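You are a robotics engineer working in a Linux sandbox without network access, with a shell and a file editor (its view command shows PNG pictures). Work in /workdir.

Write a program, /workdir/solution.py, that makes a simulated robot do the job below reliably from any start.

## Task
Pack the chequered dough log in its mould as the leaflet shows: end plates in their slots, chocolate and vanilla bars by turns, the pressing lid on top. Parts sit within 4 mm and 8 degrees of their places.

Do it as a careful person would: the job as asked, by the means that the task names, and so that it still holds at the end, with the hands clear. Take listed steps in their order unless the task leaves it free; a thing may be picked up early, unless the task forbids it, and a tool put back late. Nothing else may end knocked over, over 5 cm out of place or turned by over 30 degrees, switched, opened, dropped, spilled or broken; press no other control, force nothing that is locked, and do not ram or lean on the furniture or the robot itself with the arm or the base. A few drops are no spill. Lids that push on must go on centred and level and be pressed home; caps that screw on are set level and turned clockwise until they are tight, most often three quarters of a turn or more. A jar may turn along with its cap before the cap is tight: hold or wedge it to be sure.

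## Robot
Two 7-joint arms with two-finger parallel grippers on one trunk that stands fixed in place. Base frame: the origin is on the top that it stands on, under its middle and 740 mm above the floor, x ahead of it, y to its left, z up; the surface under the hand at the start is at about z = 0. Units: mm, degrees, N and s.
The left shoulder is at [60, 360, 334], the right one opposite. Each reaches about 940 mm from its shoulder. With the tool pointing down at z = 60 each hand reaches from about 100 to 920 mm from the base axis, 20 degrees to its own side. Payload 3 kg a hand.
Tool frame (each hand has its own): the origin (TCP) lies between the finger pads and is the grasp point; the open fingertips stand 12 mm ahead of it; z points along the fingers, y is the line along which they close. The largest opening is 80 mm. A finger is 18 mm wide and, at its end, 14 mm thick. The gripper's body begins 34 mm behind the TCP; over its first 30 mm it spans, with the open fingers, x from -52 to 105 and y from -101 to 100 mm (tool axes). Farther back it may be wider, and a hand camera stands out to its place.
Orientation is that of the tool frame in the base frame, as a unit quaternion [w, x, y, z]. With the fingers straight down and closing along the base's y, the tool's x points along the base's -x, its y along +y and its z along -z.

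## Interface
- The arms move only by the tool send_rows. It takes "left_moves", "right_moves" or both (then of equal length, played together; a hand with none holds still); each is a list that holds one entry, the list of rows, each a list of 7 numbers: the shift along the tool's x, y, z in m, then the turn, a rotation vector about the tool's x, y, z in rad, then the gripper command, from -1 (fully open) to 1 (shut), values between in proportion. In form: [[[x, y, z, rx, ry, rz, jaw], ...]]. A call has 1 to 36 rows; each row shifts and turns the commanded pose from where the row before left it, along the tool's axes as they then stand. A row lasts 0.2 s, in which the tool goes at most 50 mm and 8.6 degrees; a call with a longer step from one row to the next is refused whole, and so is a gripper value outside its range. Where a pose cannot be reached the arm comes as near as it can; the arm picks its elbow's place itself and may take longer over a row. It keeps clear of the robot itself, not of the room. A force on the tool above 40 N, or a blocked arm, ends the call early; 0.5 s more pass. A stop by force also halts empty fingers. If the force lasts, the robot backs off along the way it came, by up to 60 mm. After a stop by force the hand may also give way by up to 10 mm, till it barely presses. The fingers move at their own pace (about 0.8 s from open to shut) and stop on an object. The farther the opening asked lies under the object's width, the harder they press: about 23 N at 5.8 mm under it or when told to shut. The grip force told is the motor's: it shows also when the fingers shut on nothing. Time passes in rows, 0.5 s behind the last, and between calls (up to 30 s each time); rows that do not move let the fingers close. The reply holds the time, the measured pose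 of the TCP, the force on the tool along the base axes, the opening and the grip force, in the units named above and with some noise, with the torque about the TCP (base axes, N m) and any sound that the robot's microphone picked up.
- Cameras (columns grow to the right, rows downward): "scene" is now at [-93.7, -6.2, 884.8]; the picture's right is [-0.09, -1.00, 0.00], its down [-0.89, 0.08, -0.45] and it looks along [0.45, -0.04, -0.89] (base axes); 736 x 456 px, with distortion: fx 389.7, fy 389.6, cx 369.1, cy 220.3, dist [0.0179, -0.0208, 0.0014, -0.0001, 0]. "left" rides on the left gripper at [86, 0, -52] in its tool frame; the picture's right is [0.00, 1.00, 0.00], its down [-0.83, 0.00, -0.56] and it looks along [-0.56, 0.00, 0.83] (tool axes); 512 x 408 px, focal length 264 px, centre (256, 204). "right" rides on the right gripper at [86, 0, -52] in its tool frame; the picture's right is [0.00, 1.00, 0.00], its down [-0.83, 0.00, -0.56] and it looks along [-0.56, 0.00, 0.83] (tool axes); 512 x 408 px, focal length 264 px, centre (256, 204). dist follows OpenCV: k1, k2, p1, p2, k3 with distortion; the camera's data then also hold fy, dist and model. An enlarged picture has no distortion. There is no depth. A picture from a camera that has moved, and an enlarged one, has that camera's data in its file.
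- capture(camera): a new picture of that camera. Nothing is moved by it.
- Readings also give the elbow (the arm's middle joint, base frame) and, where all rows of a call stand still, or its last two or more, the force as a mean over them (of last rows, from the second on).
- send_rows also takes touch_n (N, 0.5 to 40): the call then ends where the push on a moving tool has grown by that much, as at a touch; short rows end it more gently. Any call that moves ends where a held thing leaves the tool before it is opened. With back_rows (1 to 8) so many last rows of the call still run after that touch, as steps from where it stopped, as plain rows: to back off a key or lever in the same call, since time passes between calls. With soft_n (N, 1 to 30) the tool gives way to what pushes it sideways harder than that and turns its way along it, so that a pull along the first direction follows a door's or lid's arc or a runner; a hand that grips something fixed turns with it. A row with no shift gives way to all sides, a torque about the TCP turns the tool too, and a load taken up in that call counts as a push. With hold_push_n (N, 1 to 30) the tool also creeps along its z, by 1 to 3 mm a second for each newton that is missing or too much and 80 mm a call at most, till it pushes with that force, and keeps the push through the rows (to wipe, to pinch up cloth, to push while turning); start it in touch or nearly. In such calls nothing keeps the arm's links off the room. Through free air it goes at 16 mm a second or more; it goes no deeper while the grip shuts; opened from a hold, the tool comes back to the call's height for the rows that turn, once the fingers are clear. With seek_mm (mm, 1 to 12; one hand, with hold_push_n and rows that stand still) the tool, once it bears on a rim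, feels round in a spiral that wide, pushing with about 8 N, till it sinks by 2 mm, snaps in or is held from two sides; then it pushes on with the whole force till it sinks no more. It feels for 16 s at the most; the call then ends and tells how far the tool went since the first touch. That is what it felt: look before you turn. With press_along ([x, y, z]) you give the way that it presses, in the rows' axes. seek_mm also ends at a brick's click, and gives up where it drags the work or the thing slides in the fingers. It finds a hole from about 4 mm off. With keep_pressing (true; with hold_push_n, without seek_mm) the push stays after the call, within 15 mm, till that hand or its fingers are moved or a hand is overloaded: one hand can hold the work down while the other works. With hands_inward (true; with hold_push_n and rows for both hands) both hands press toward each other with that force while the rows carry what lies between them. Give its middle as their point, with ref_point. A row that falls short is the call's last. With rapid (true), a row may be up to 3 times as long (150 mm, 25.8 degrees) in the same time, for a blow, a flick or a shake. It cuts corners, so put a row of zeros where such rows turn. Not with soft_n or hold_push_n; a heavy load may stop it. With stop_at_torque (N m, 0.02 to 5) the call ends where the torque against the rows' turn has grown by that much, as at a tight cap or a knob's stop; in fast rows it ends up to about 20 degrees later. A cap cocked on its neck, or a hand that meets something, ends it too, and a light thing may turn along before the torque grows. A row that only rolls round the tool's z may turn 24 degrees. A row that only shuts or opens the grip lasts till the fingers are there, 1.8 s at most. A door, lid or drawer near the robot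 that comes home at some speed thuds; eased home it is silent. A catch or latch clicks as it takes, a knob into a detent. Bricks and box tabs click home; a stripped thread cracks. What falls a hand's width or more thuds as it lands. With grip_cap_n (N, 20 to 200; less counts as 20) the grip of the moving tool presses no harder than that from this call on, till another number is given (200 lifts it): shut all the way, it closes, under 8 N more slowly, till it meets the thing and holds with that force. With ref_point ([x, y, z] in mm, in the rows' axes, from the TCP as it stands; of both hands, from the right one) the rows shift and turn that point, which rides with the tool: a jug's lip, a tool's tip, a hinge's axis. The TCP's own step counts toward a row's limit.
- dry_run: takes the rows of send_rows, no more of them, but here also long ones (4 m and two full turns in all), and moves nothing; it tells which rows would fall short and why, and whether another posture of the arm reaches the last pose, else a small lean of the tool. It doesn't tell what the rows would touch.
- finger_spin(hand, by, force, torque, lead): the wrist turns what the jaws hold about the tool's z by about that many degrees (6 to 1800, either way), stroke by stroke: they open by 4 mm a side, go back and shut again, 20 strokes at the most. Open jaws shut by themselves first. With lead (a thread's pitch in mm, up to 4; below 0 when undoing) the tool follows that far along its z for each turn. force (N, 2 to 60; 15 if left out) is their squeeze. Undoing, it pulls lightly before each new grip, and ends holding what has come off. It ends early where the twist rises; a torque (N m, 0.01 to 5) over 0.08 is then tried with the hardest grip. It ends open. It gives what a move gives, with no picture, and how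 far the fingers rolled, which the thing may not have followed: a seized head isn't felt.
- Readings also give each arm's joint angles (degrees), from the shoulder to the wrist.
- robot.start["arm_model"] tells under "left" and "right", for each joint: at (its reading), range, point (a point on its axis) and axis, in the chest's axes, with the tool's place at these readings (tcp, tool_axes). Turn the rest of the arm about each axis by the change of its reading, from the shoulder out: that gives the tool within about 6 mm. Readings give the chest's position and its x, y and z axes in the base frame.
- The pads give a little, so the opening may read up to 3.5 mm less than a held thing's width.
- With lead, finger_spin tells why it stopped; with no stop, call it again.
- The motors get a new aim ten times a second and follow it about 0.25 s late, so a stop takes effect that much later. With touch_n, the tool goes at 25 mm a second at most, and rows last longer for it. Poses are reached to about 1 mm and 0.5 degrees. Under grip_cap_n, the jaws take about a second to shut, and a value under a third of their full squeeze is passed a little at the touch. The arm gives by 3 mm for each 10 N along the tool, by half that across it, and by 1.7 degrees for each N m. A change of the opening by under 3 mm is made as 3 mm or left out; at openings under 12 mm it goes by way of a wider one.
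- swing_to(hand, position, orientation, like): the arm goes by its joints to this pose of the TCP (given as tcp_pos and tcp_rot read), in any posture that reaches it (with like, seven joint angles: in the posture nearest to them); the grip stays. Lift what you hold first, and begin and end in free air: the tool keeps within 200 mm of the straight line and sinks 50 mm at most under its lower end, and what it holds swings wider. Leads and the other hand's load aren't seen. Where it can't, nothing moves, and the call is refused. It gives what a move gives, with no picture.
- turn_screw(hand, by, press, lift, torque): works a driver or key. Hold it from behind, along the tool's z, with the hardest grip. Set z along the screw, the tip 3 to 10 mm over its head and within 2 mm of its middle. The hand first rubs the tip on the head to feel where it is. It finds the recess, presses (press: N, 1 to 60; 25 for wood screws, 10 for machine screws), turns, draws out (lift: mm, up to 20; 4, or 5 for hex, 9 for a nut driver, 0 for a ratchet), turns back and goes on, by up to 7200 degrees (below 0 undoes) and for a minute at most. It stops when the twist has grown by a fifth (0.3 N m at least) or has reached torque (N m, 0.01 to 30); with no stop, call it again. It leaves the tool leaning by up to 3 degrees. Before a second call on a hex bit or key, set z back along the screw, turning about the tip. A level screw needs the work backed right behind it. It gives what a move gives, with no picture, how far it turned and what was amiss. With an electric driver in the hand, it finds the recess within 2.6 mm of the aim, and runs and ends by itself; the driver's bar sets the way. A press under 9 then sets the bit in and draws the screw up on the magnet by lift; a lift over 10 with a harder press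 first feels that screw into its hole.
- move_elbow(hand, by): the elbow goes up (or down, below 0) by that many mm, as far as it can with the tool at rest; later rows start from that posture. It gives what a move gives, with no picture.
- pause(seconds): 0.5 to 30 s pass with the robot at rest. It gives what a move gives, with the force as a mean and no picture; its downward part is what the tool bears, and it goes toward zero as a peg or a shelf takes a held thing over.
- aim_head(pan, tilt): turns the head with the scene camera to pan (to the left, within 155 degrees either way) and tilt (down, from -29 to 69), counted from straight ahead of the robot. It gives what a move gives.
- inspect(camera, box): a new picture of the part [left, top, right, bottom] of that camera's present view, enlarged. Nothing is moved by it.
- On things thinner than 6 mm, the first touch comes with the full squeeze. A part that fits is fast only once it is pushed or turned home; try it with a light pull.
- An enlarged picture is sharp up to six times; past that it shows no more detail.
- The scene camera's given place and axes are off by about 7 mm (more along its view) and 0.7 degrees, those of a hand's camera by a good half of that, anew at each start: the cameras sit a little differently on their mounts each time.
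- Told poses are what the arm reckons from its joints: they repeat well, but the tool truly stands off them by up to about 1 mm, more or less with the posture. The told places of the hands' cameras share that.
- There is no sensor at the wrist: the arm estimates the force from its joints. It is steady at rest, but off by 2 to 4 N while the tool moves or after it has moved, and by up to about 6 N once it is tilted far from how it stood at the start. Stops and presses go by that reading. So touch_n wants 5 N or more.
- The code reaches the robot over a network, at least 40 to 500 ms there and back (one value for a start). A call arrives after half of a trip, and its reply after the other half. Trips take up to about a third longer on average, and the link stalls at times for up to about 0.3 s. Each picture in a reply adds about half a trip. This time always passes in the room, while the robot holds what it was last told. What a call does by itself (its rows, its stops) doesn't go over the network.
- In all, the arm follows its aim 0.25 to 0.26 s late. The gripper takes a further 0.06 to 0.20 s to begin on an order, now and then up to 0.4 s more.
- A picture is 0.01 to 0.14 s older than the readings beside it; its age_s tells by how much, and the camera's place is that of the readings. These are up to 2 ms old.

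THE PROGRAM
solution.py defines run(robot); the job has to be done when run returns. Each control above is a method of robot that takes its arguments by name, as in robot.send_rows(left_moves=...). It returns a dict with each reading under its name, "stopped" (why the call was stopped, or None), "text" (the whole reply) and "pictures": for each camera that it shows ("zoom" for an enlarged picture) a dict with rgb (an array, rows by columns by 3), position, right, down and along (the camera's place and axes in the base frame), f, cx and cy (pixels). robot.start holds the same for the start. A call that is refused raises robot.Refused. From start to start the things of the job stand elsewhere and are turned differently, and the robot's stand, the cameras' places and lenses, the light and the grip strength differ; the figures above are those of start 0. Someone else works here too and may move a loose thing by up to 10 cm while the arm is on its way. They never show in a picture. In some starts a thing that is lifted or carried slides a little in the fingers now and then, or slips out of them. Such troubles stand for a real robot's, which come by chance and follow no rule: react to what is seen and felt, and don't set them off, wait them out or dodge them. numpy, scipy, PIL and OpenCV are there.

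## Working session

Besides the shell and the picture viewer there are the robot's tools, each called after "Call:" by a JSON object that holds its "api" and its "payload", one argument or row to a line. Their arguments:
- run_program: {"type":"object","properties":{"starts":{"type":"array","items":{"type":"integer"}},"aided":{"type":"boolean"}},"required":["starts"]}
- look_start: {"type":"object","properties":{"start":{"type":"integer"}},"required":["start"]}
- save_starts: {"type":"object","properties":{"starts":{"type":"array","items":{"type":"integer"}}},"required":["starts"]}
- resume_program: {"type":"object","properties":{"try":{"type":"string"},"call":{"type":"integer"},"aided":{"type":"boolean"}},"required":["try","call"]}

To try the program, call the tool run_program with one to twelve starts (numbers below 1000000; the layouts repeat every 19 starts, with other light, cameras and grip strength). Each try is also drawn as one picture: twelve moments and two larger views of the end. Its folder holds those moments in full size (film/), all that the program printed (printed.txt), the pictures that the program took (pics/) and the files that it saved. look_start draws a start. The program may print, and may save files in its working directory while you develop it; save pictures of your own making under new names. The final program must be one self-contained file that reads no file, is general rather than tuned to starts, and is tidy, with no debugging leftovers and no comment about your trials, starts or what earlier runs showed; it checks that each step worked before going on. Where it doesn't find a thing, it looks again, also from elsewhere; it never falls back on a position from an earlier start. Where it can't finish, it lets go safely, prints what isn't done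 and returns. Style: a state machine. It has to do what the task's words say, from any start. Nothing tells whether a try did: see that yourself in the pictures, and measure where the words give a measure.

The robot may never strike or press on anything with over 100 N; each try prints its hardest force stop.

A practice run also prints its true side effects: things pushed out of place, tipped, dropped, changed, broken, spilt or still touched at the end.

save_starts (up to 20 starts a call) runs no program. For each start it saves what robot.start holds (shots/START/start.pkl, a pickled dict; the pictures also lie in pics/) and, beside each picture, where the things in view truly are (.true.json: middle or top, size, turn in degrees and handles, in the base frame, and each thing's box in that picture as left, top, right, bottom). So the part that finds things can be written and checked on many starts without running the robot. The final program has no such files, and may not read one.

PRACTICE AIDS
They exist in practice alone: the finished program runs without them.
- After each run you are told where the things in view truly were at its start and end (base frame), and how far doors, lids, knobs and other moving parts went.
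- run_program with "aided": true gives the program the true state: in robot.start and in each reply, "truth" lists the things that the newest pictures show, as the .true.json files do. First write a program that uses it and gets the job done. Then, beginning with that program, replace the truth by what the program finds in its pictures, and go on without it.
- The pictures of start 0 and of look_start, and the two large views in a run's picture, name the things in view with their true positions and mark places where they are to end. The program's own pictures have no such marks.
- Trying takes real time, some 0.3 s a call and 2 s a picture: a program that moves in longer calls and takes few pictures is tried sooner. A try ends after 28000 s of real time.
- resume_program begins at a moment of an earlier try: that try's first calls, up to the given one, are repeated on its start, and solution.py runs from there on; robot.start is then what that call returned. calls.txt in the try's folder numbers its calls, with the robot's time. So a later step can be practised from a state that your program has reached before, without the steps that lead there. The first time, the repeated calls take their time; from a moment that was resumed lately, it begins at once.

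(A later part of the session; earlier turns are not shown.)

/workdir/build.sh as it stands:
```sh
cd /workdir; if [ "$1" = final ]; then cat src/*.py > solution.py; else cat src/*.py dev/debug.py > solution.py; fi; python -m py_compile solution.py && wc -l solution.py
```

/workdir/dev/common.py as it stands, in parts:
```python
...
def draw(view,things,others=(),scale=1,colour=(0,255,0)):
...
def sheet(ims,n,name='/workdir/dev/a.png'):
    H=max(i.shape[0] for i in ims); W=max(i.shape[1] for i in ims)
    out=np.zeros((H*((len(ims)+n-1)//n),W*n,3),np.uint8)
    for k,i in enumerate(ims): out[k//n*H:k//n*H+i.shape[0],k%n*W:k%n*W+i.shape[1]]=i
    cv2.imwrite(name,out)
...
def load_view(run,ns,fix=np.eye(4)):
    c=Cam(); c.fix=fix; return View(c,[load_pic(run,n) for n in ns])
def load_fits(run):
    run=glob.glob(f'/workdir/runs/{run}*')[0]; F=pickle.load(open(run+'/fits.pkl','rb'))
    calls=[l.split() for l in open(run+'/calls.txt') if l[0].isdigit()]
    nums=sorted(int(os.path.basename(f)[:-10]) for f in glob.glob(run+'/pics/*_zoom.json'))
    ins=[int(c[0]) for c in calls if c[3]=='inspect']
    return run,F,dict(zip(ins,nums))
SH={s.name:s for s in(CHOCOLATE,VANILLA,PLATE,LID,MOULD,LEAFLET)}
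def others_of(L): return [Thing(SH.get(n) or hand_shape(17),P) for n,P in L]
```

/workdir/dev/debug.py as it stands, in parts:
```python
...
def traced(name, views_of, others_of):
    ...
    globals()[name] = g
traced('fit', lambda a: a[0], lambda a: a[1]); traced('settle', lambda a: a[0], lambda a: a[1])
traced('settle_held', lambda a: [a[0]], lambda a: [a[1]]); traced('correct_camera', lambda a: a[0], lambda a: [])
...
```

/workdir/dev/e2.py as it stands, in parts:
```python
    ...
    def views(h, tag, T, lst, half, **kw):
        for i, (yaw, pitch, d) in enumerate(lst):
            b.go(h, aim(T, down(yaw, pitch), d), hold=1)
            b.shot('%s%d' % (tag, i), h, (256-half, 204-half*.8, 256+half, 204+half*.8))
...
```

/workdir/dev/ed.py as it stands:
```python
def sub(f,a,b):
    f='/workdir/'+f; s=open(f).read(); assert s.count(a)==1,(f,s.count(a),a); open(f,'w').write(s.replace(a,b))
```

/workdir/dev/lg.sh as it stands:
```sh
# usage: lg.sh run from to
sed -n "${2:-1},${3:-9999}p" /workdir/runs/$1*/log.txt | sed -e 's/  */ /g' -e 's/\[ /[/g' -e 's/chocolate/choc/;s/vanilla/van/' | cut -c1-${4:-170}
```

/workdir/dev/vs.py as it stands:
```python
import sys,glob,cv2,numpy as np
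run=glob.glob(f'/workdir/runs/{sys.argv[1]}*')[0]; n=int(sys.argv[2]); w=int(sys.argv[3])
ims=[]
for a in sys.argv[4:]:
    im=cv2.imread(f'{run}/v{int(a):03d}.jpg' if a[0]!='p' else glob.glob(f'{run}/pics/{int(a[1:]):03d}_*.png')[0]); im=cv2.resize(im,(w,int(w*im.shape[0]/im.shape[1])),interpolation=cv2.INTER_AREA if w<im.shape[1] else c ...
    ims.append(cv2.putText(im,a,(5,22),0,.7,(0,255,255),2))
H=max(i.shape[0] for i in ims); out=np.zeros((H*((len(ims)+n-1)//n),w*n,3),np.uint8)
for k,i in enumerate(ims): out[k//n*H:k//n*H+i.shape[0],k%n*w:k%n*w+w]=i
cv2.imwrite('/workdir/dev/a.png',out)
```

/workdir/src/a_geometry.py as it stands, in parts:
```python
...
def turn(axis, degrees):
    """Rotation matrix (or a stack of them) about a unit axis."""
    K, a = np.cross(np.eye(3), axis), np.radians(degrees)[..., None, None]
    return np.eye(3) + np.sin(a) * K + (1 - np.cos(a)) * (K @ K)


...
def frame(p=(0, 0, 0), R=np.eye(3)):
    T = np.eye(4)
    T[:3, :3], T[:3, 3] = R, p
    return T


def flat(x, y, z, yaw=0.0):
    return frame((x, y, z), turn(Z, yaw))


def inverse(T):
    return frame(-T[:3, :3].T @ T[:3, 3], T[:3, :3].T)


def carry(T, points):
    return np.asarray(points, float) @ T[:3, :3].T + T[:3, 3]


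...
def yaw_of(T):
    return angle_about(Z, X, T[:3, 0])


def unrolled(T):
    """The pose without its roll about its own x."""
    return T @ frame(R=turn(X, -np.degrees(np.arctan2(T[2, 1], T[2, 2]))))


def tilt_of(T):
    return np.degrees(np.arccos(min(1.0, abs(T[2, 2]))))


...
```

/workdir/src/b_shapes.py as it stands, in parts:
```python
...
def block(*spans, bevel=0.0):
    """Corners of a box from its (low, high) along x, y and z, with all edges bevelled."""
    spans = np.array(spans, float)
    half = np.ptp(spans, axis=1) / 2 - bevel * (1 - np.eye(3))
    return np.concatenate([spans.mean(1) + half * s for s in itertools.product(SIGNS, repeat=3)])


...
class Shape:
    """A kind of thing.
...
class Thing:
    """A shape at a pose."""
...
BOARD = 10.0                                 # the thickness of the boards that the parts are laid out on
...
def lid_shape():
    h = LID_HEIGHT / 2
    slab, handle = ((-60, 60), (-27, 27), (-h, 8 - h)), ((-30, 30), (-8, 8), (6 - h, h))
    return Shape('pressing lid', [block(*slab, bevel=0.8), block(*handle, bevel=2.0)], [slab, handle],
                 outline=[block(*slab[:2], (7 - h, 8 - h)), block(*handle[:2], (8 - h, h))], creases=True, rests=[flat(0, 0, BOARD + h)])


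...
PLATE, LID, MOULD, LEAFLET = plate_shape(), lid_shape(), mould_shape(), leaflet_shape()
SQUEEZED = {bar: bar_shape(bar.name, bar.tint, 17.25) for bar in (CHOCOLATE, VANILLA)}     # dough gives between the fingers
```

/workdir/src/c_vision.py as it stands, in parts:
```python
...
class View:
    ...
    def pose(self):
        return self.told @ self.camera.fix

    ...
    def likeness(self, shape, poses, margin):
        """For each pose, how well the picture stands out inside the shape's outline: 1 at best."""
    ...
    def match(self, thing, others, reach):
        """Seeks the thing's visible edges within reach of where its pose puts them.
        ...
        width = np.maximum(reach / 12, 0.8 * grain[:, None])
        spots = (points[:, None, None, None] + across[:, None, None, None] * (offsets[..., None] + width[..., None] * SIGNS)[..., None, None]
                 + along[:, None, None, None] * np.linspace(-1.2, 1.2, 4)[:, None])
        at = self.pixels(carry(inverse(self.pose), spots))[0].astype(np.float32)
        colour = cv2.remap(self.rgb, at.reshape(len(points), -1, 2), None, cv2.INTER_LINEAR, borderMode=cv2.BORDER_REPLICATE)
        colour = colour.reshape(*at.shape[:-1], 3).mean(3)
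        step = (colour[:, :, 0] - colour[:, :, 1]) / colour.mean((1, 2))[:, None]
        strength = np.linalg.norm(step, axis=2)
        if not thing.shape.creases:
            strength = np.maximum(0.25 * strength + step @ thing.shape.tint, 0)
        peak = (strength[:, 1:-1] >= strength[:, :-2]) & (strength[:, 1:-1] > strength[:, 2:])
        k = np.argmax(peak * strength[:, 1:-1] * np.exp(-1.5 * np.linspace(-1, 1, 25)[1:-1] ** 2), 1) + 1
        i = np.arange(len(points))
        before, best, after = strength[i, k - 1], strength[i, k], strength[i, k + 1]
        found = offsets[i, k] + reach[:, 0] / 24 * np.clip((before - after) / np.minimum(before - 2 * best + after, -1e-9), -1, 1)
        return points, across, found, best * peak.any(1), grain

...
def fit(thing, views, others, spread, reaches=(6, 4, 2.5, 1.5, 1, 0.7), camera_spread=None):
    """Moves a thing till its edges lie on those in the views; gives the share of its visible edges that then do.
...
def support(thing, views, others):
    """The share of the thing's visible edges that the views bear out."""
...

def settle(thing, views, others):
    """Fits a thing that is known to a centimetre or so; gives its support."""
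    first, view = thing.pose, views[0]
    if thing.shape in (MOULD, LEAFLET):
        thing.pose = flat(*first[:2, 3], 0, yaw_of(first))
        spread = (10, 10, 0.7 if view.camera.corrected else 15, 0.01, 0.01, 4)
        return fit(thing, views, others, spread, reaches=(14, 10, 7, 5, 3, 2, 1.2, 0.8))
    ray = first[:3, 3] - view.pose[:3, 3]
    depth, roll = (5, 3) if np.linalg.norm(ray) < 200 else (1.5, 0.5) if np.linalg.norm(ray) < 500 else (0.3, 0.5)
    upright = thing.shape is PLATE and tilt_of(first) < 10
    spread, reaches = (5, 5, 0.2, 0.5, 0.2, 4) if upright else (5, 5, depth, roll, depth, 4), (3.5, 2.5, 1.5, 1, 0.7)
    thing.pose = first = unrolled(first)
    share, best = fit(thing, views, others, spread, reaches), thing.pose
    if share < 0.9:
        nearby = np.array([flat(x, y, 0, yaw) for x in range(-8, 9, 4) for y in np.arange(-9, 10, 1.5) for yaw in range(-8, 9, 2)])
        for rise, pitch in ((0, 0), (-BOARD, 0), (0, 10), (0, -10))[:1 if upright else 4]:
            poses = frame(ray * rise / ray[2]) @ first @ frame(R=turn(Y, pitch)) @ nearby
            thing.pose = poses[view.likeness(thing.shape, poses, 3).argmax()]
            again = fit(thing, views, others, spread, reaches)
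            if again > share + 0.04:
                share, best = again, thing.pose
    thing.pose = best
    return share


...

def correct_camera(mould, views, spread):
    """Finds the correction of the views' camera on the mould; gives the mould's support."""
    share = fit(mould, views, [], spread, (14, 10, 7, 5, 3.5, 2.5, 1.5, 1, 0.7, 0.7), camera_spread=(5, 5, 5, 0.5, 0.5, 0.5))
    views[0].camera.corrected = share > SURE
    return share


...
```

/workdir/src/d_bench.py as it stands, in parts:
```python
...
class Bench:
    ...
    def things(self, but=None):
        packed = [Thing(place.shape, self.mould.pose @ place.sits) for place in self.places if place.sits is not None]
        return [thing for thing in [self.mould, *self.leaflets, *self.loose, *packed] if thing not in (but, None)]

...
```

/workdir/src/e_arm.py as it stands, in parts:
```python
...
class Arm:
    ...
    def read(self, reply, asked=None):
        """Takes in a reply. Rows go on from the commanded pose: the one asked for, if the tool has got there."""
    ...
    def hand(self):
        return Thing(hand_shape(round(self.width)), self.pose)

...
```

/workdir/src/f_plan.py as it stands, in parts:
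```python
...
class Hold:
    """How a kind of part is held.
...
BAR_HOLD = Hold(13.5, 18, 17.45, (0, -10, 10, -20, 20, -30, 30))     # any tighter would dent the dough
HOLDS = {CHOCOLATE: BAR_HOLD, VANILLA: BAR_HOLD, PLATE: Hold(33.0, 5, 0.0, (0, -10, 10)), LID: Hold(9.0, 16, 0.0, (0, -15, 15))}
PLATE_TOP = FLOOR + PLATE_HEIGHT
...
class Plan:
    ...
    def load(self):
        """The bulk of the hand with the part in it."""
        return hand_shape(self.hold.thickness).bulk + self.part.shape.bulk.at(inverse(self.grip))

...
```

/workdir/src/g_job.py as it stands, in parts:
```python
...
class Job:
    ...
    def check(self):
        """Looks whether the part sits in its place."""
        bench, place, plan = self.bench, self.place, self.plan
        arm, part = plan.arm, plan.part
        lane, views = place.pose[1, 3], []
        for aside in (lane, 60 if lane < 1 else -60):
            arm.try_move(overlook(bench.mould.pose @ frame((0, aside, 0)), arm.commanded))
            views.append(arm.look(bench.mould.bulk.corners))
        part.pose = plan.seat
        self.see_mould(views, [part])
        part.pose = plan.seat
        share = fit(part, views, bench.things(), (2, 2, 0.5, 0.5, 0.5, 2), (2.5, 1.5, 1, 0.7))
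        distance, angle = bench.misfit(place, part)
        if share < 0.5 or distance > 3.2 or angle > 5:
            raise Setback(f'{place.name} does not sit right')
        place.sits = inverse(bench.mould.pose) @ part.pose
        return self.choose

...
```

```bash
cd /workdir; sh dev/lg.sh 020_start4 | awk '/pressing lid$/{c=1} c' | grep -v dry | head -40; echo ----; sh dev/lg.sh 020_start6 | grep -B7 "!!" | cut -c1-160
```

```text
approach #428 t=696 cpu=77 pressing lid
 #432 swing right [27. -11. 9. 147. 3. 43. 29.] off 1.0
 #433 r to [412.6 -102.7 230.5] off [-0.1 0.3 -0.4] [0. 0. 0.] F [-0.7, 0.3, 0.0] w 0.0 29.9
 #434 r to [412.5 -102.6 230.3] off [0. 0.2 -0.4] [0. 0. 0.] F [-0.7, 0.3, -0.1] w 29.9 0.0
 v435 settle pressing lid 0.84 at [416.2 -134.6 28.6] moved [0.3 1.1 -1.8 -0.1 -0.4 0.2] err [0.2 -0.6 0.6] -0.3 tilt 0.7/0 
 #437 r to [416.1 -139. 82.6] off [-0.2 0.7 0.1] [-0.1 -0.1 0.2] F [0.3, -1.2, 0.1] w 29.9 0.2
 v438 settle pressing lid 0.72 at [415.7 -134.6 30.4] moved [-0.5 0. 1.8 0.8 0.8 -0. ] err [-0.3 -0.6 2.4] -0.3 tilt 1.2/0 
grasp #439 t=712 cpu=79 pressing lid
 #440 r to [416.3 -139.2 63.3] off [0.6 0.5 -0.6] [0. -0.1 -0. ] F [0.8, -0.4, 0.3] w 29.9 0.0
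 #441 r to [416.2 -138.8 39.3] off [0.1 0.4 0.1] [0. -0.1 -0. ] F [-0.3, -1.1, 0.5] w 29.9 0.0
 #442 r to [416.2 -138.7 39.3] off [0. 0.3 0.4] [0. -0.1 -0. ] F [-0.1, -1.4, 0.9] w 17.6 40.9
 #443 r to [416.4 -138.8 59.4] off [-0.5 0.1 -0.5] [0. -0. 0.] F [0.2, 0.3, 0.1] w 17.6 41.2
 #444 r to [416.4 -138.8 149.8] off [0.1 -0. 0.4] [0. -0. 0.] F [0.6, -0.2, -0.9] w 17.6 41.3
 v445 settle_held pressing lid 0.80 at [416.6 -138.2 140.5] moved [-0.1 0.3 -0.4 -0.8 -0.1 -0. ] err [0.6 -0.2 2.5] -0.3 tilt 0.4/1 
bring #445 t=722 cpu=80 pressing lid
 #446 r to [370.8 49.5 149.5] off [-0.4 0.4 0.6] [0.3 -0. -0.4] F [1.0, -0.5, 0.3] w 17.6 41.4
 #447 r to [370.8 49.5 135.5] off [0.1 0.5 -0.2] [0. -0. 0.1] F [0.1, -0.7, 0.5] w 17.6 40.7
 v448 settle_held pressing lid 0.75 at [370.5 46.7 126.4] moved [-2.5 0.1 0.3 0. -0.4 0. ] err [0.5 -2.3 2.4] -0.2 tilt 0.4/0 
 v448 fit mould 0.92 at [370.2 50. 0.2] moved [0.7 0.6 0.2 -0. 0. 0.3] err [0.2 -0. 0.2] 0.0 tilt 0.0/0 
 #449 r to [370.3 52.7 135.2] off [0.2 -0.2 0.4] [-0.1 -0. 0.3] F [-0.1, -0.5, 0.0] w 17.6 40.7
 v450 settle_held pressing lid 0.73 at [370.6 50. 126.5] moved [-0.2 -0. 0.4 0. -0.1 0. ] err [0.6 -3. 2.5] 0.3 tilt 0.0/0 
 v450 fit mould 0.91 at [370.1 50. 0.1] moved [0.1 0. 0.1 -0. 0. -0. ] err [0.1 0. 0.1] 0.0 tilt 0.0/0 
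lower #450 t=731 cpu=82 pressing lid
 #451 r to [370.3 53. 135. ] off [0.5 0.1 0.1] [-0. 0. 0.2] F [-0.1, -0.5, 0.0] w 17.6 41.4
 #452 r to [370.3 53. 114.9] off [-0.4 0.3 -0.4] [-0. 0. 0.2] F [-0.1, 0.5, 0.2] w 17.6 41.3
 #453 r to [370.3 53. 113.9] off [-0.4 0.3 0.7] [-0. 0. 0.2] F [0.0, 0.4, 0.2] w 17.6 40.5
 #454 r to [370.3 53. 101.9] off [0.3 0.1 1. ] [0.2 -0.1 -0.2] F [-0.8, -0.6, 2.6] w 17.6 40.3
 #455 r to [370.4 53. 102.2] off [-0.2 -0.1 -0.7] [0.1 0. -0.1] F [-0.8, 0.5, 0.2] w 25.5 0.0
 #456 r to [370.3 53. 127. ] off [-0.6 0.2 -0.5] [0.1 0. -0.1] F [0.0, -0.2, 0.1] w 25.5 0.1
 #457 r to [370.1 53. 152. ] off [-0.1 -0.2 -0.3] [0.1 -0.1 -0.1] F [-0.8, -1.5, 0.0] w 25.5 0.0
check #457 t=743 cpu=82 pressing lid
 #458 r to [370.2 80. 200. ] off [0.5 0.2 0.7] [-0.1 0.1 -0. ] F [-1.0, -2.4, -0.7] w 25.5 0.0
 #460 r to [310.2 80. 200. ] off [-0.1 -0.7 0.3] [0. 0. -0.2] F [0.1, 0.0, 0.3] w 25.5 0.0
 v459 fit mould 0.93 at [370.2 50.1 0. ] moved [0.1 -0.1 0. 0. 0. 0. ] err [0.2 0.1 0. ] 0.0 tilt 0.0/0 
 v459 fit pressing lid 0.59 at [370. 49.1 93.7] moved [-1.1 0.2 1.7 -0.3 -0.6 -0.1] err [-0. -3.9 1.7] -0.0 tilt 0.7/0 
choose #461 t=746 cpu=82 pressing lid
finish #461 t=746 cpu=82 pressing lid
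----
grasp #365 t=454 cpu=61 bar 2 of layer 3
 #366 r to [306.8 -405.4 55.9] off [0.2 0.8 0.2] [0.1 -0.1 -0.2] F [0.4, -0.3, 1.4] w 28.0 0.1
 #367 r to [294.4 -406.9 35.4] off [-0.1 0.7 0.5] [0. 0. 0.2] F [0.2, -0.1, 0.0] w 28.0 0.1
 #368 r to [294.4 -406.6 35.5] off [-0.1 0.3 0.4] [0. 0. 0.2] F [0.0, 0.1, 0.3] w 17.8 2.0
 #369 r to [294.7 -406.1 55.9] off [-0.6 -0.4 0. ] [-0. 0. 0.] F [-0.7, 0.5, -1.2] w 16.9 0.0
 #370 r to [294.7 -406.1 147.9] off [-0.7 -0.5 -0.2] [0.2 -0.2 0.1] F [-0.1, 0.6, 0.6] w 16.9 0.1
 v371 settle_held van bar 0.13 at [293.6 -406.8 132.5] moved [-0. 0.3 0.2 -0.1 -0. -0. ] err [-0.4 0.2 113.5] -1.4 tilt 1.1/0 
 !! Setback('the van bar is not in the fingers')
--
lower #471 t=578 cpu=75 pressing lid
 #472 r to [370.6 -45.1 135. ] off [0.3 0. -0.1] [0.1 0.2 0.2] F [0.6, 0.1, -0.1] w 17.8 22.1
 STOPPED send_rows stopped in row 1 (right hand): the force on the tool changed by as much as was asked; the commanded pose now lies on the row's line, as far a
 #473 r to [370.6 -45.1 115.1] off [0.5 -0.4 1.7] [0.3 -0.1 -0.5] F [0.0, -0.1, 1.2] w 17.8 21.8
 #474 r to [370.6 -45.1 114.1] off [0.7 0. 2.3] [-0.1 -0.1 0.1] F [1.8, -3.1, 7.2] w 17.8 22.3
 STOPPED send_rows stopped in row 1 (right hand): the force on the tool changed by as much as was asked; the commanded pose now lies on the row's line, as far a
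 #475 r to [370.6 -45.1 102.1] off [0.9 0. 14. ] [-0.2 -0.1 0.2] F [0.2, -0.3, 1.5] w 17.8 22.0
 !! Setback("stopped in row 1 (right hand): the force on the tool changed by as much as was asked; the commanded pose now lies on the row's line, as far along a
--
 #509 r to [370.5 -41.8 133.8] off [-0.1 -0.2 0.2] [0. -0. -0.1] F [0.9, -1.1, -1.9] w 17.8 22.7
 v510 settle_held pressing lid 0.67 at [370.4 -52. 126.6] moved [-1.4 -0. 0.4 0.1 -0.5 -0.1] err [0.4 -11. 3.6] -0.1 tilt 0.5/2 
 v510 fit mould 0.96 at [370.4 -50.4 -0. ] moved [-0. 0.1 -0. -0. -0. 0. ] err [0.4 -0.4 -0. ] 0.2 tilt 0.0/0 
lower #510 t=629 cpu=84 pressing lid
 #511 r to [370.3 -40.3 133.9] off [0.9 0.4 0.9] [0.1 0. -0.1] F [1.0, -1.3, -0.8] w 17.8 22.1
 STOPPED send_rows stopped in row 1 (right hand): the force on the tool changed by as much as was asked; the commanded pose now lies on the row's line, as far a
 #512 r to [370.3 -40.3 113.3] off [0.4 0.2 3.1] [0.5 -0.3 -0.1] F [0.2, 0.1, 0.3] w 17.8 21.9
 !! Setback("stopped in row 1 (right hand): the force on the tool changed by as much as was asked; the commanded pose now lies on the row's line, as far along a
--
grasp #536 t=667 cpu=90 pressing lid
 #537 r to [403.3 -253.2 63.4] off [-0.4 0.1 0.2] [0.3 0. -0. ] F [0.8, 0.6, 0.3] w 26.0 0.0
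 #538 r to [403. -253.2 39.4] off [0.2 -0.8 -0. ] [0.3 0. 0.2] F [1.8, 0.4, 0.8] w 26.0 0.1
 #539 r to [403.1 -253.4 39.4] off [0.2 -0.3 0.1] [-0.2 -0.1 0.1] F [1.7, 1.4, 0.9] w 17.8 22.2
 #540 r to [403.5 -254. 59.4] off [-0.2 -0.5 0.1] [-0.4 -0.1 0. ] F [0.7, 1.0, -1.6] w 17.2 22.4
 #541 r to [403.5 -254. 149.2] off [-0.2 -0.3 0.7] [0.2 -0. -0.1] F [0.3, 0.6, -1.5] w 17.2 22.3
 v542 settle_held pressing lid 0.58 at [402.9 -255.4 131.2] moved [-2.6 -0.5 -9.6 -0.3 -7. 0.7] err [-0.1 -2.4 6.2] 0.8 tilt 7.1/0 
 !! Setback('the pressing lid is not in the fingers')
```

```bash
cd /workdir && python dev/vs.py 020_start4 2 900 438 445 448 459
```

```text
(no output)
```

View /workdir/dev/a.png

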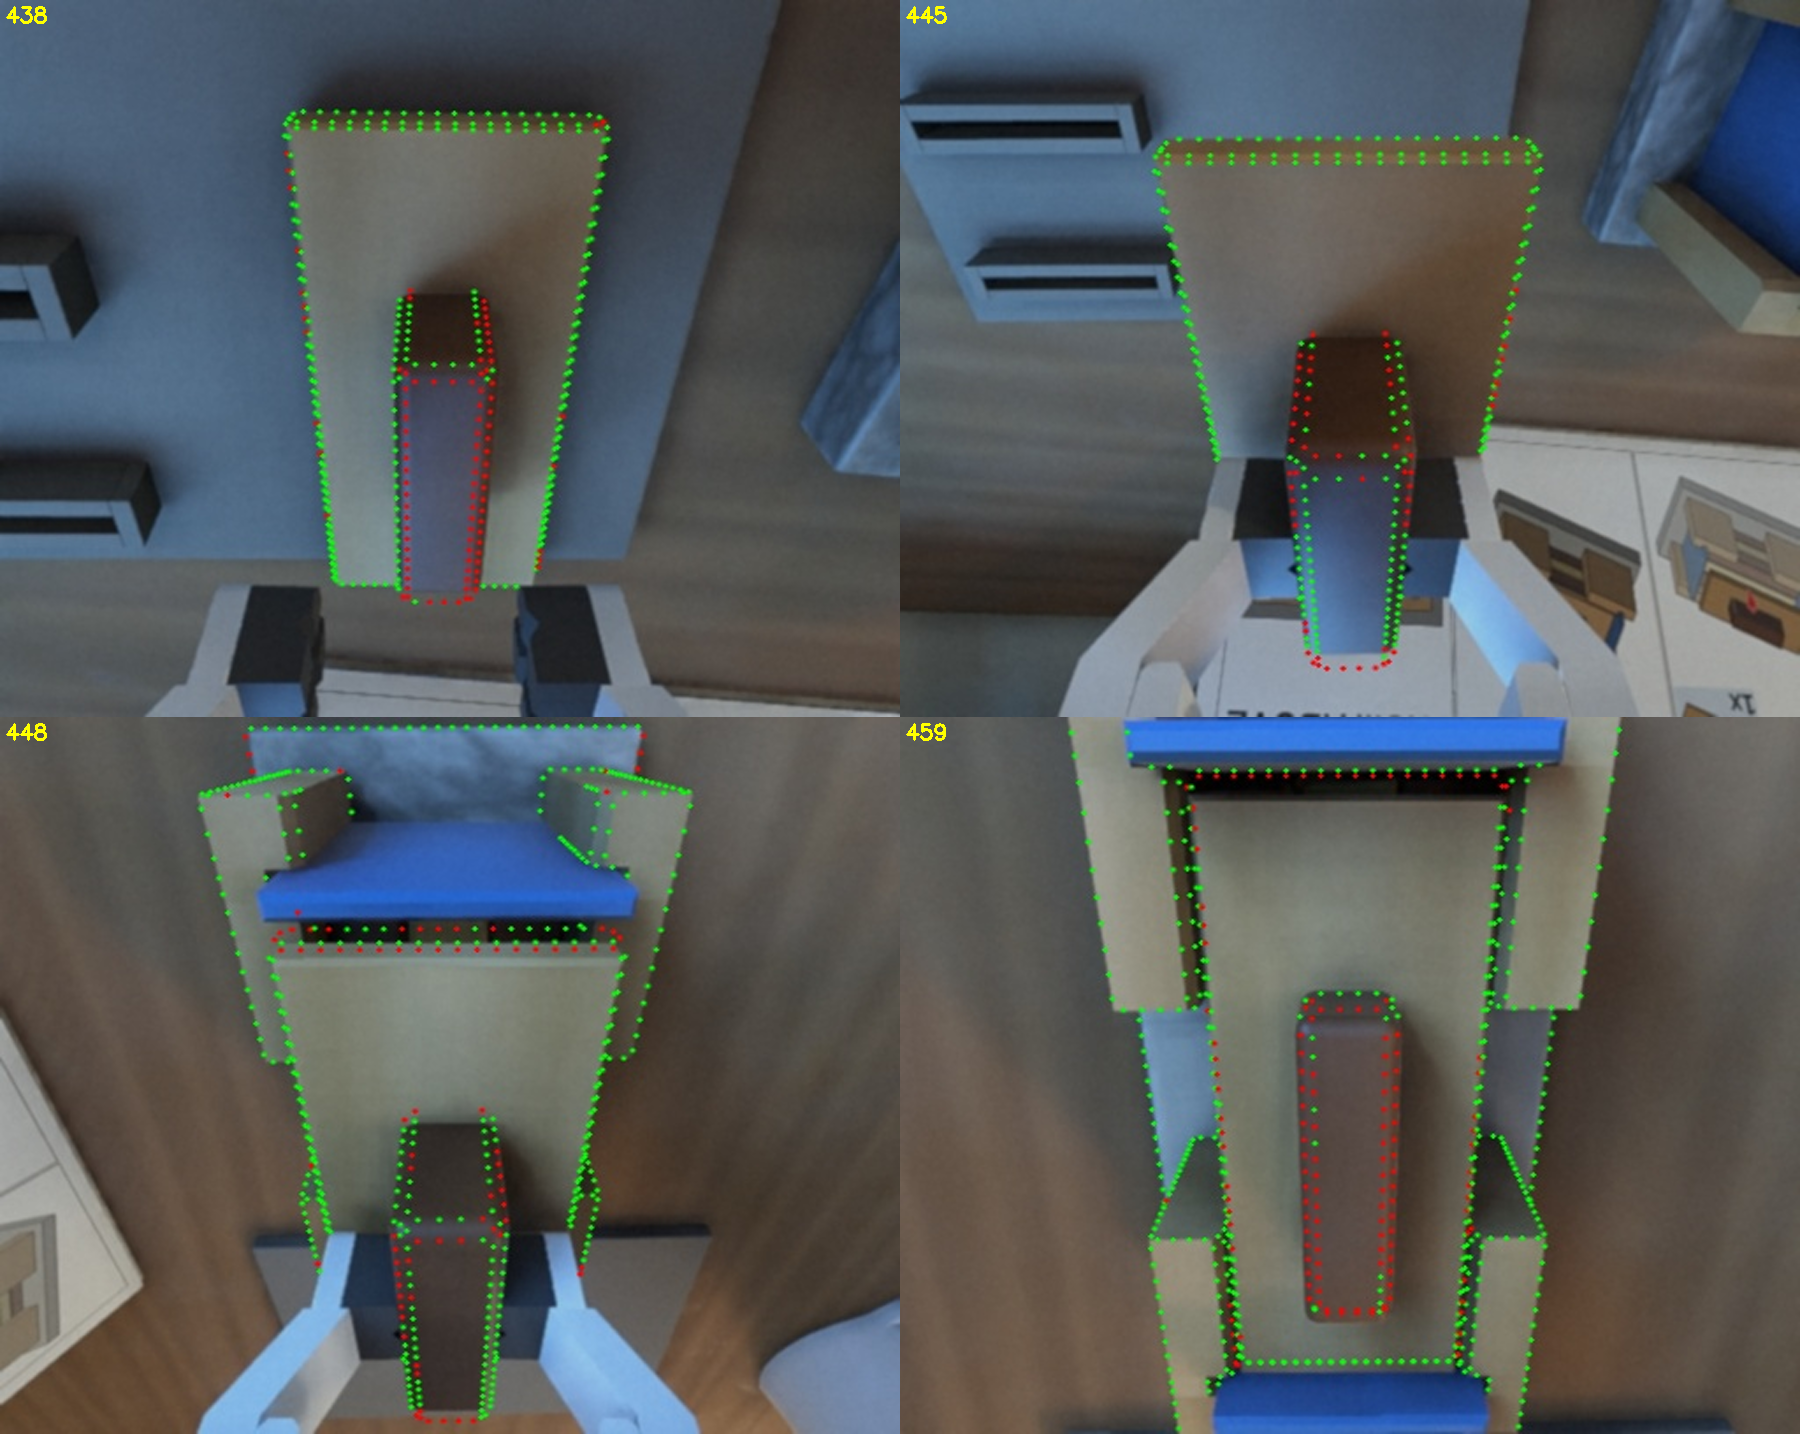

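```bash
cd /workdir && python - <<'E'
import json
T=json.load(open('shots/4/pics/000_scene.true.json'))['things']
for n in ('pressing lid','end plate'): print([t for t in T if t['name']==n][0])
E
cat > dev/l1.py <<'E'
exec(open('/workdir/dev/common.py').read())
def lid(L,W,t,hl,hw,H,b):
    return Shape('lid',[block((-L/2,L/2),(-W/2,W/2),(-18,t-18),bevel=.5),block((-hl/2,hl/2),(-hw/2,hw/2),(t-18+.3-b,H-18),bevel=b)],[((-60,60),(-27,27),(-18,18))],creases=False,tint=np.zeros(3),spacing=2)
sets=[]
for r,groups in(('020_start4',(((435,438),flat(416,-134,28,6)),((459,461),flat(370,53,92,90)))),):
    run,F,M=load_fits(r); fix={n:f for n,_,_,_,_,f,_ in F}
    for ns,P in groups: sets.append(([load_view(run,[M[n]],fix[ns[0]]) for n in ns],P))
run,F,M=load_fits('020_start6'); c=[(n,f) for n,name,sh,_,_,f,_ in F if sh=='pressing lid' and name=='settle' and 440<n<465]; print([n for n,_ in c])
sets.append(([load_view(run,[M[n]],f) for n,f in c[-2:]],flat(401,-255,28,86)))
p=np.array([120,54,10,60,18,36,1.5]); ims=[]
def resid(p,fitit):
    out=[]
    for k,(V,P) in enumerate(sets):
        t=Thing(lid(*p),P)
        if fitit: fit(t,V,[],(1,1,.2,.1,.1,1),(2.5,1.5,1)); sets[k]=(V,t.pose)
        for v in V:
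            pts,ac,off,c,g=v.match(t,[],1.5); L=carry(inverse(t.pose),pts); s=np.sign(carry(inverse(t.pose),v.pose[:3,3])[0]); h=L[:,2]>p[2]-18+.1
            G={'near':~h&(L[:,0]*s>p[0]/2-.6),'far':~h&(L[:,0]*s<-p[0]/2+.6),'l':~h&(L[:,1]>p[1]/2-.6),'r':~h&(L[:,1]<-p[1]/2+.6),'hl':h&(L[:,1]>p[4]/2-.1)&(L[:,2]>12),'hr':h&(L[:,1]<-p[4]/2+.1)&(L[:,2]>12),'hfar':h&(L[:,0]*s<-p[3]/2+2),'hnear':h&(L[:,0]*s>p[3]/2-2)}
            print(k,carry(inverse(t.pose),v.pose[:3,3]).round(),*[f'{k}:{np.median(off[m]):.2f}' for k,m in G.items() if m.any()])
            ims.append(draw(v,[t],scale=1.3))
        print(t.pose[:3,3])
resid(p,True); sheet(ims,3)
E
python dev/l1.py
```

```text
{'name': 'pressing lid', 'centre': [416.0, -134.0, 28.0], 'size': [120.0, 54.0, 36.0], 'yaw': 6.0, 'tilt': 0, 'foot_top_z': [10.0, 46.0], 'box': [395, 185, 421, 224]}
{'name': 'end plate', 'centre': [398.0, -246.0, 51.0], 'size': [65.0, 5.0, 82.0], 'yaw': -84.0, 'tilt': 0, 'foot_top_z': [10.0, 92.0], 'box': [435, 192, 463, 208]}
[453, 456, 459]
0 [-90.  32. 255.] near:-0.86 far:-0.51 l:-0.49 r:-0.40 hl:-0.56 hr:-0.20 hfar:-0.45 hnear:-0.37
0 [-90.  -5. 107.] near:0.02 far:0.09 l:-0.21 r:-0.23 hl:-0.24 hr:-0.15 hfar:-0.71 hnear:-0.55
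[ 416.49 -134.17   27.29]
1 [-62.  -1. 162.] near:-0.21 far:-0.34 l:-0.44 r:-0.05 hl:0.03 hr:-0.05 hfar:-0.73 hnear:-0.05
1 [-62.  60. 163.] near:-0.15 far:-0.49 l:0.51 r:0.02 hl:-1.01 hr:-0.10 hfar:-0.93 hnear:0.12
[370.03  53.35  91.14]
2 [-93.  -3. 107.] near:-0.30 far:-0.87 l:-0.01 r:-0.03 hl:0.05 hr:-0.20 hfar:-1.25 hnear:-0.09
2 [-89.  -3. 112.] near:-0.02 far:-0.75 l:-0.09 r:0.07 hl:0.02 hr:-0.09 hfar:-1.09 hnear:-0.01
[ 401.06 -253.59   27.37]
```

View /workdir/dev/a.png

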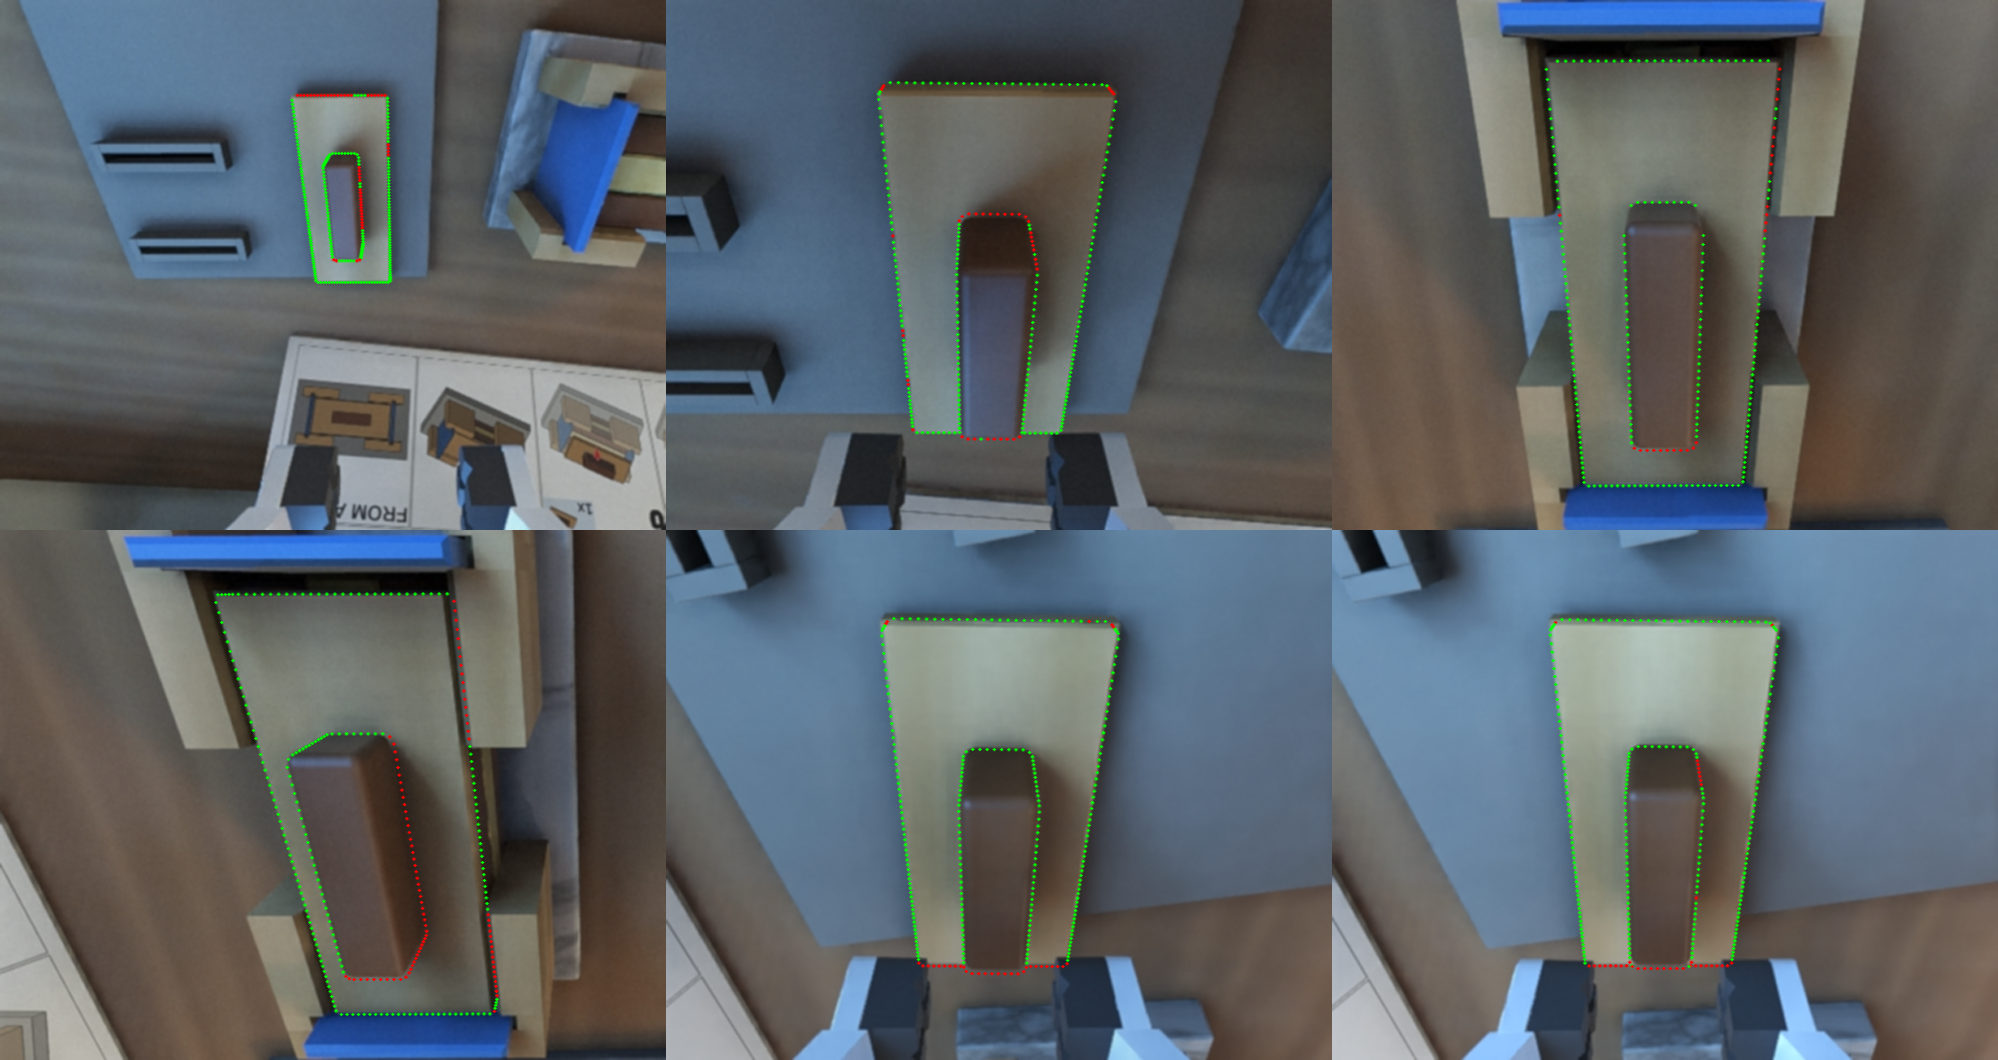

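```bash
cd /workdir && python - <<'E'
exec(open('dev/ed.py').read())
sub('src/b_shapes.py','''    slab, handle = ((-60, 60), (-27, 27), (-h, 8 - h)), ((-30, 30), (-8, 8), (6 - h, h))
    return Shape('pressing lid', [block(*slab, bevel=0.8), block(*handle, bevel=2.0)], [slab, handle],
                 outline=[block(*slab[:2], (7 - h, 8 - h)), block(*handle[:2], (8 - h, h))], creases=True, rests=[flat(0, 0, BOARD + h)])
''','''    slab, handle = ((-60, 60), (-27, 27), (-h, 10 - h)), ((-30, 30), (-9, 9), (10.2 - h, h))
    rounded = block(*handle[:2], (8 - h, h), bevel=2.0).clip((-99, -99, 10.2 - h))
    return Shape('pressing lid', [block(*slab, bevel=1.0), rounded], [slab, handle],
                 outline=[block(*slab[:2], (9 - h, 10 - h)), block(*handle)], rests=[flat(0, 0, BOARD + h)])
''')
sub('src/c_vision.py',"        if not thing.shape.creases:\n            strength","        if thing.shape.tint is not None:\n            strength")
sub('src/f_plan.py',"LID: Hold(9.0, 16, 0.0,","LID: Hold(9.0, 18, 0.0,")
s=open('src/c_vision.py').read()
i=s.index("def settle(thing"); j=s.index("def correct_camera")
s=s[:i]+'''def best_fit(thing, views, others, spread, starts):
    """Fits a thing from one first pose after another, to the nearest edges and to the strongest, and keeps the best."""
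    share, best = -1.0, thing.pose
    for start in starts:
        for reaches in ((1.0, 1.0, 0.7), (3.5, 2.5, 1.5, 1.0, 0.7)):
            thing.pose = start
            again = fit(thing, views, others, spread, reaches)
            if again > share + 0.02:
                share, best = again, thing.pose
        if share > 0.9:
            break
    thing.pose = best
    return share


def settle(thing, views, others):
    """Fits a thing that is known to a centimetre or so; gives its support."""
    first, view = unrolled(thing.pose), views[0]
    if thing.shape in (MOULD, LEAFLET):
        thing.pose = flat(*first[:2, 3], 0, yaw_of(first))
        spread = (10, 10, 0.7 if view.camera.corrected else 15, 0.01, 0.01, 4)
        return fit(thing, views, others, spread, reaches=(14, 10, 7, 5, 3, 2, 1.2, 0.8))
    ray = first[:3, 3] - view.pose[:3, 3]
    depth, roll = (5, 3) if np.linalg.norm(ray) < 200 else (1.5, 0.5) if np.linalg.norm(ray) < 500 else (0.3, 0.5)
    upright = thing.shape is PLATE and tilt_of(first) < 10

    def starts():
        yield first
        nearby = np.array([flat(x, y, 0, yaw) for x in range(-8, 9, 4) for y in np.arange(-9, 10, 1.5) for yaw in range(-8, 9, 2)])
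        for rise, pitch in ((0, 0), (-BOARD, 0), (0, 10), (0, -10), (BOARD, 0))[:1 if upright else 5]:
            poses = frame(ray * rise / ray[2]) @ first @ frame(R=turn(Y, pitch)) @ nearby
            yield poses[view.likeness(thing.shape, poses, 3).argmax()]

    return best_fit(thing, views, others, (5, 5, 0.2, 0.5, 0.2, 4) if upright else (5, 5, depth, roll, depth, 4), starts())


def settle_held(part, view, hand):
    """Fits a part that is held, and may have slid or swung between the fingers; gives its support."""
    held = Thing(SQUEEZED.get(part.shape, part.shape), part.pose)

    def starts():
        yield part.pose
        pivot = frame(carry(inverse(part.pose), hand.pose[:3, 3]))
        poses = part.pose @ pivot @ np.array([frame(R=turn(Y, pitch)) @ frame((x, 0, z)) for pitch in range(-60, 61, 3)
                                              for x in range(-30, 31, 2) for z in range(-8, 3, 2)]) @ inverse(pivot)
        yield poses[view.likeness(held.shape, poses, 2).argmax()]

    share = best_fit(held, [view], [hand], (3, 0.5, 1, 0.7, 1.5, 0.7), starts())
    part.pose = held.pose
    return share


'''+s[j:]
open('src/c_vision.py','w').write(s)
sub('src/g_job.py',"        part.pose = plan.seat\n        share = fit(part, views, bench.things(), (2, 2, 0.5, 0.5, 0.5, 2), (2.5, 1.5, 1, 0.7))","        share = best_fit(part, views, bench.things(), (2, 2, 0.5, 0.5, 0.5, 2), [plan.seat @ frame((x, 0, 0)) for x in (0, -3, 3)])")
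sub('dev/debug.py',"traced('fit',","traced('best_fit', lambda a: a[0], lambda a: a[1]); traced('fit',")
E
cat > dev/refit.py <<'E'
exec(open('/workdir/dev/common.py').read())
run,F,M=load_fits(sys.argv[1]); ims=[]
for n,name,sh,first,last,fix,oth in F:
    if sys.argv[2] not in sh or n-1 in M or n+1 in M or n not in M: continue
    v=load_view(run,[M[n]],fix); v.camera.corrected=True; O=others_of(oth); t=Thing(SH[sh],first)
    if name=='settle': s=settle(t,[v],O)
    elif name=='settle_held': s=settle_held(t,v,O[0])
    else:
        if n+2 not in M: continue
        s=best_fit(t,[v,load_view(run,[M[n+2]],fix)],O,(2,2,.5,.5,.5,2),[first@frame((x,0,0)) for x in(0,-3,3)])
    print(n,name,round(s,2),t.pose[:3,3].round(1),round(tilt_of(t.pose),1),'was',last[:3,3].round(1)); ims.append(draw(v,[t],O))
sheet(ims,4)
E
python dev/refit.py 020_start4 lid;python dev/refit.py 020_start6 lid; sh dev/lg.sh 020_start6 | grep -E "lid .* err" | tail -17 | sed -e 's/moved.*err/err/' | cut -c1-90; sh dev/lg.sh 020_start6 | grep -B3 -A1 "^grasp #365"; for r in 4 6; do sh dev/lg.sh 020_start$r | grep " plan " | cut -c1-110 | grep -v "13.5, 0. , 0. ,"; done
```

```text
234 settle 0.96 [ 417.8 -135.4   27.4] 0.1 was [ 416.1 -135.7   30.4]
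435 settle 0.94 [ 417.3 -134.4   25.4] 0.2 was [ 416.2 -134.6   28.6]
438 settle 0.95 [ 418.2 -133.9   26.4] 0.0 was [ 415.7 -134.6   30.4]
445 settle_held 0.84 [ 417.5 -138.1  137.9] 0.5 was [ 416.6 -138.2  140.5]
448 settle_held 0.89 [370.6  49.8 123.6] 0.3 was [370.5  46.7 126.4]
450 settle_held 0.84 [370.5  53.2 123.3] 0.5 was [370.6  50.  126.5]
459 fit 0.9 [370.1  53.2  91.3] 0.6 was [370.   49.1  93.7]
159 settle 0.84 [ 401.6 -253.9   28.1] 0.2 was [ 399.9 -253.8   30.8]
453 settle 0.98 [ 401.5 -253.6   26.3] 0.1 was [ 401.4 -254.5   27.6]
456 settle 0.95 [ 401.  -253.4   27.1] 0.5 was [ 401.1 -255.9   30.5]
459 settle 0.95 [ 401.1 -253.8   27.3] 0.3 was [ 401.3 -255.8   30.5]
466 settle_held 0.79 [ 401.9 -251.4  138.3] 1.1 was [ 401.8 -254.6  140.4]
469 settle_held 0.88 [371.1 -49.4 123.9] 0.4 was [371.  -56.  126.6]
471 settle_held 0.87 [370.7 -43.5 122.9] 0.7 was [370.6 -50.2 125.9]
495 settle 0.99 [ 403.1 -251.4   25.1] 0.2 was [ 402.8 -252.5   29.1]
498 settle 0.95 [ 402.2 -251.8   27.1] 0.3 was [ 402.4 -253.8   30.2]
505 settle_held 0.87 [ 402.5 -253.7  137.3] 0.6 was [ 402.5 -254.8  140.6]
508 settle_held 0.87 [371.7 -49.2 124. ] 0.3 was [371.7 -58.2 126.9]
510 settle_held 0.83 [370.4 -41.7 122.8] 1.8 was [370.4 -52.  126.6]
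532 settle 0.99 [ 403.3 -251.3   26.3] 0.3 was [ 403.  -252.8   29.9]
535 settle 0.93 [ 402.8 -250.9   27.2] 0.3 was [ 402.9 -253.2   30.4]
542 settle_held 0.49 [ 402.3 -256.3  130.1] 28.0 was [ 402.9 -255.4  131.2]
561 settle 0.98 [ 403.7 -253.3   26.3] 0.3 was [ 403.4 -254.7   29.7]
564 settle 0.94 [ 403.2 -252.4   27.5] 0.4 was [ 403.3 -254.7   30.6]
571 settle_held 0.92 [ 403.7 -255.1  137.2] 0.2 was [ 403.6 -256.1  140.6]
574 settle_held 0.85 [370.5 -49.4 122.8] 0.5 was [370.4 -51.1 126.2]
583 fit 0.92 [370.6 -48.4  91.1] 0.5 was [370.6 -48.7  93. ]
 v471 settle_held pressing lid 0.69 at [370.6 -50.2 125.9] err [0.6 -6.2 1.9] 0.4 tilt 0.3
 v490 settle pressing lid 0.84 at [409.3 -258.5 28.1] err [7.3 -5.5 0.1] -0.2 tilt 0.4/0 
 v495 settle pressing lid 0.71 at [402.8 -252.5 29.1] err [0.8 0.5 1.1] 0.2 tilt 0.1/0 
 v498 settle pressing lid 0.79 at [402.4 -253.8 30.2] err [0.4 -0.8 2.2] 0.3 tilt 0.8/0 
 v505 settle_held pressing lid 0.70 at [402.5 -254.8 140.6] err [-0.5 -0.8 2.6] 0.4 tilt 0
 v508 settle_held pressing lid 0.74 at [371.7 -58.2 126.9] err [0.7 -9.2 2.9] 0.1 tilt 1.6
 v510 settle_held pressing lid 0.67 at [370.4 -52. 126.6] err [0.4 -11. 3.6] -0.1 tilt 0.5
 v527 settle pressing lid 0.84 at [409.7 -257.8 28.1] err [7.7 -5.8 0.1] -0.1 tilt 0.4/0 
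 v532 settle pressing lid 0.77 at [403. -252.8 29.9] err [1. -0.8 1.9] 0.5 tilt 1.2/0 
 v535 settle pressing lid 0.77 at [402.9 -253.2 30.4] err [0.9 -1.2 2.4] 0.3 tilt 0.5/0 
 v542 settle_held pressing lid 0.58 at [402.9 -255.4 131.2] err [-0.1 -2.4 6.2] 0.8 tilt 7
 v556 settle pressing lid 0.84 at [410.1 -259.6 28.1] err [7.1 -5.6 0.1] -0.1 tilt 0.4/0 
 v561 settle pressing lid 0.77 at [403.4 -254.7 29.7] err [0.4 -0.7 1.7] 0.4 tilt 1.2/0 
 v564 settle pressing lid 0.77 at [403.3 -254.7 30.6] err [0.3 -0.7 2.6] 0.4 tilt 0.6/0 
 v571 settle_held pressing lid 0.68 at [403.6 -256.1 140.6] err [-0.4 -1.1 2.6] -0.1 tilt 
 v574 settle_held pressing lid 0.62 at [370.4 -51.1 126.2] err [0.4 -2.1 3.2] 0.2 tilt 2.0
 v583 fit pressing lid 0.68 at [370.6 -48.7 93. ] err [0.6 0.3 1. ] 0.4 tilt 0.3/0 
 #363 r to [316.9 -404.3 73.9] off [-0.2 -0. -0.2] [-0.1 -0.2 -0.1] F [-1.1, -0.6, -0.7] w 28.0 0.1
 v364 settle van bar 1.00 at [294. -406.9 20.4] moved [0.2 -0.1 0.2 -0.1 0.6 0. ] err [0. 0.1 1.4] 0.5 tilt 1.4/0 
 dry every row is in reach
grasp #365 t=454 cpu=61 bar 2 of layer 3
 #366 r to [306.8 -405.4 55.9] off [0.2 0.8 0.2] [0.1 -0.1 -0.2] F [0.4, -0.3, 1.4] w 28.0 0.1
 plan ('right', array([459. , -238.3, 51. ]), array([0., 0., 33., 0., 0., 0.]), 15, 0)
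 plan ('right', array([399. , -247.7, 51. ]), array([0., 0., 33., 0., 0., 0.]), 15, 0)
 plan ('left', array([228.6, -330.5, 18.2]), array([0. , 0. , 14. , 15.7, -0. , 179.3]), 28, 0)
 plan ('right', array([416.1, -135.7, 30.4]), array([0., 0., 9., 0., 0., 0.]), 30, -4)
 plan ('right', array([461.5, -361.5, 51. ]), array([0., 0., 33., 0., 0., 0.]), 15, 0)
 plan ('right', array([401.1, -369.4, 51. ]), array([0., 0., 33., 0., 0., 180.]), 15, 0)
 plan ('right', array([295. , -406. , 19.8]), array([0., 0., 15., 0., 30., 0.]), 28, 0)
 plan ('right', array([299.6, -411.7, 19. ]), array([0., 0., 15., 0., 30., 0.]), 28, 0)
 plan ('right', array([406.3, -259.5, 30.9]), array([0., 0., 9., 0., 0., 0.]), 26, 0)
 plan ('right', array([409.3, -258.5, 28.1]), array([0., 0., 9., 0., 0., 0.]), 26, 0)
 plan ('right', array([409.7, -257.8, 28.1]), array([0., 0., 9., 0., 0., 0.]), 26, 0)
 plan ('right', array([410.1, -259.6, 28.1]), array([0., 0., 9., 0., 0., 0.]), 26, 0)
```

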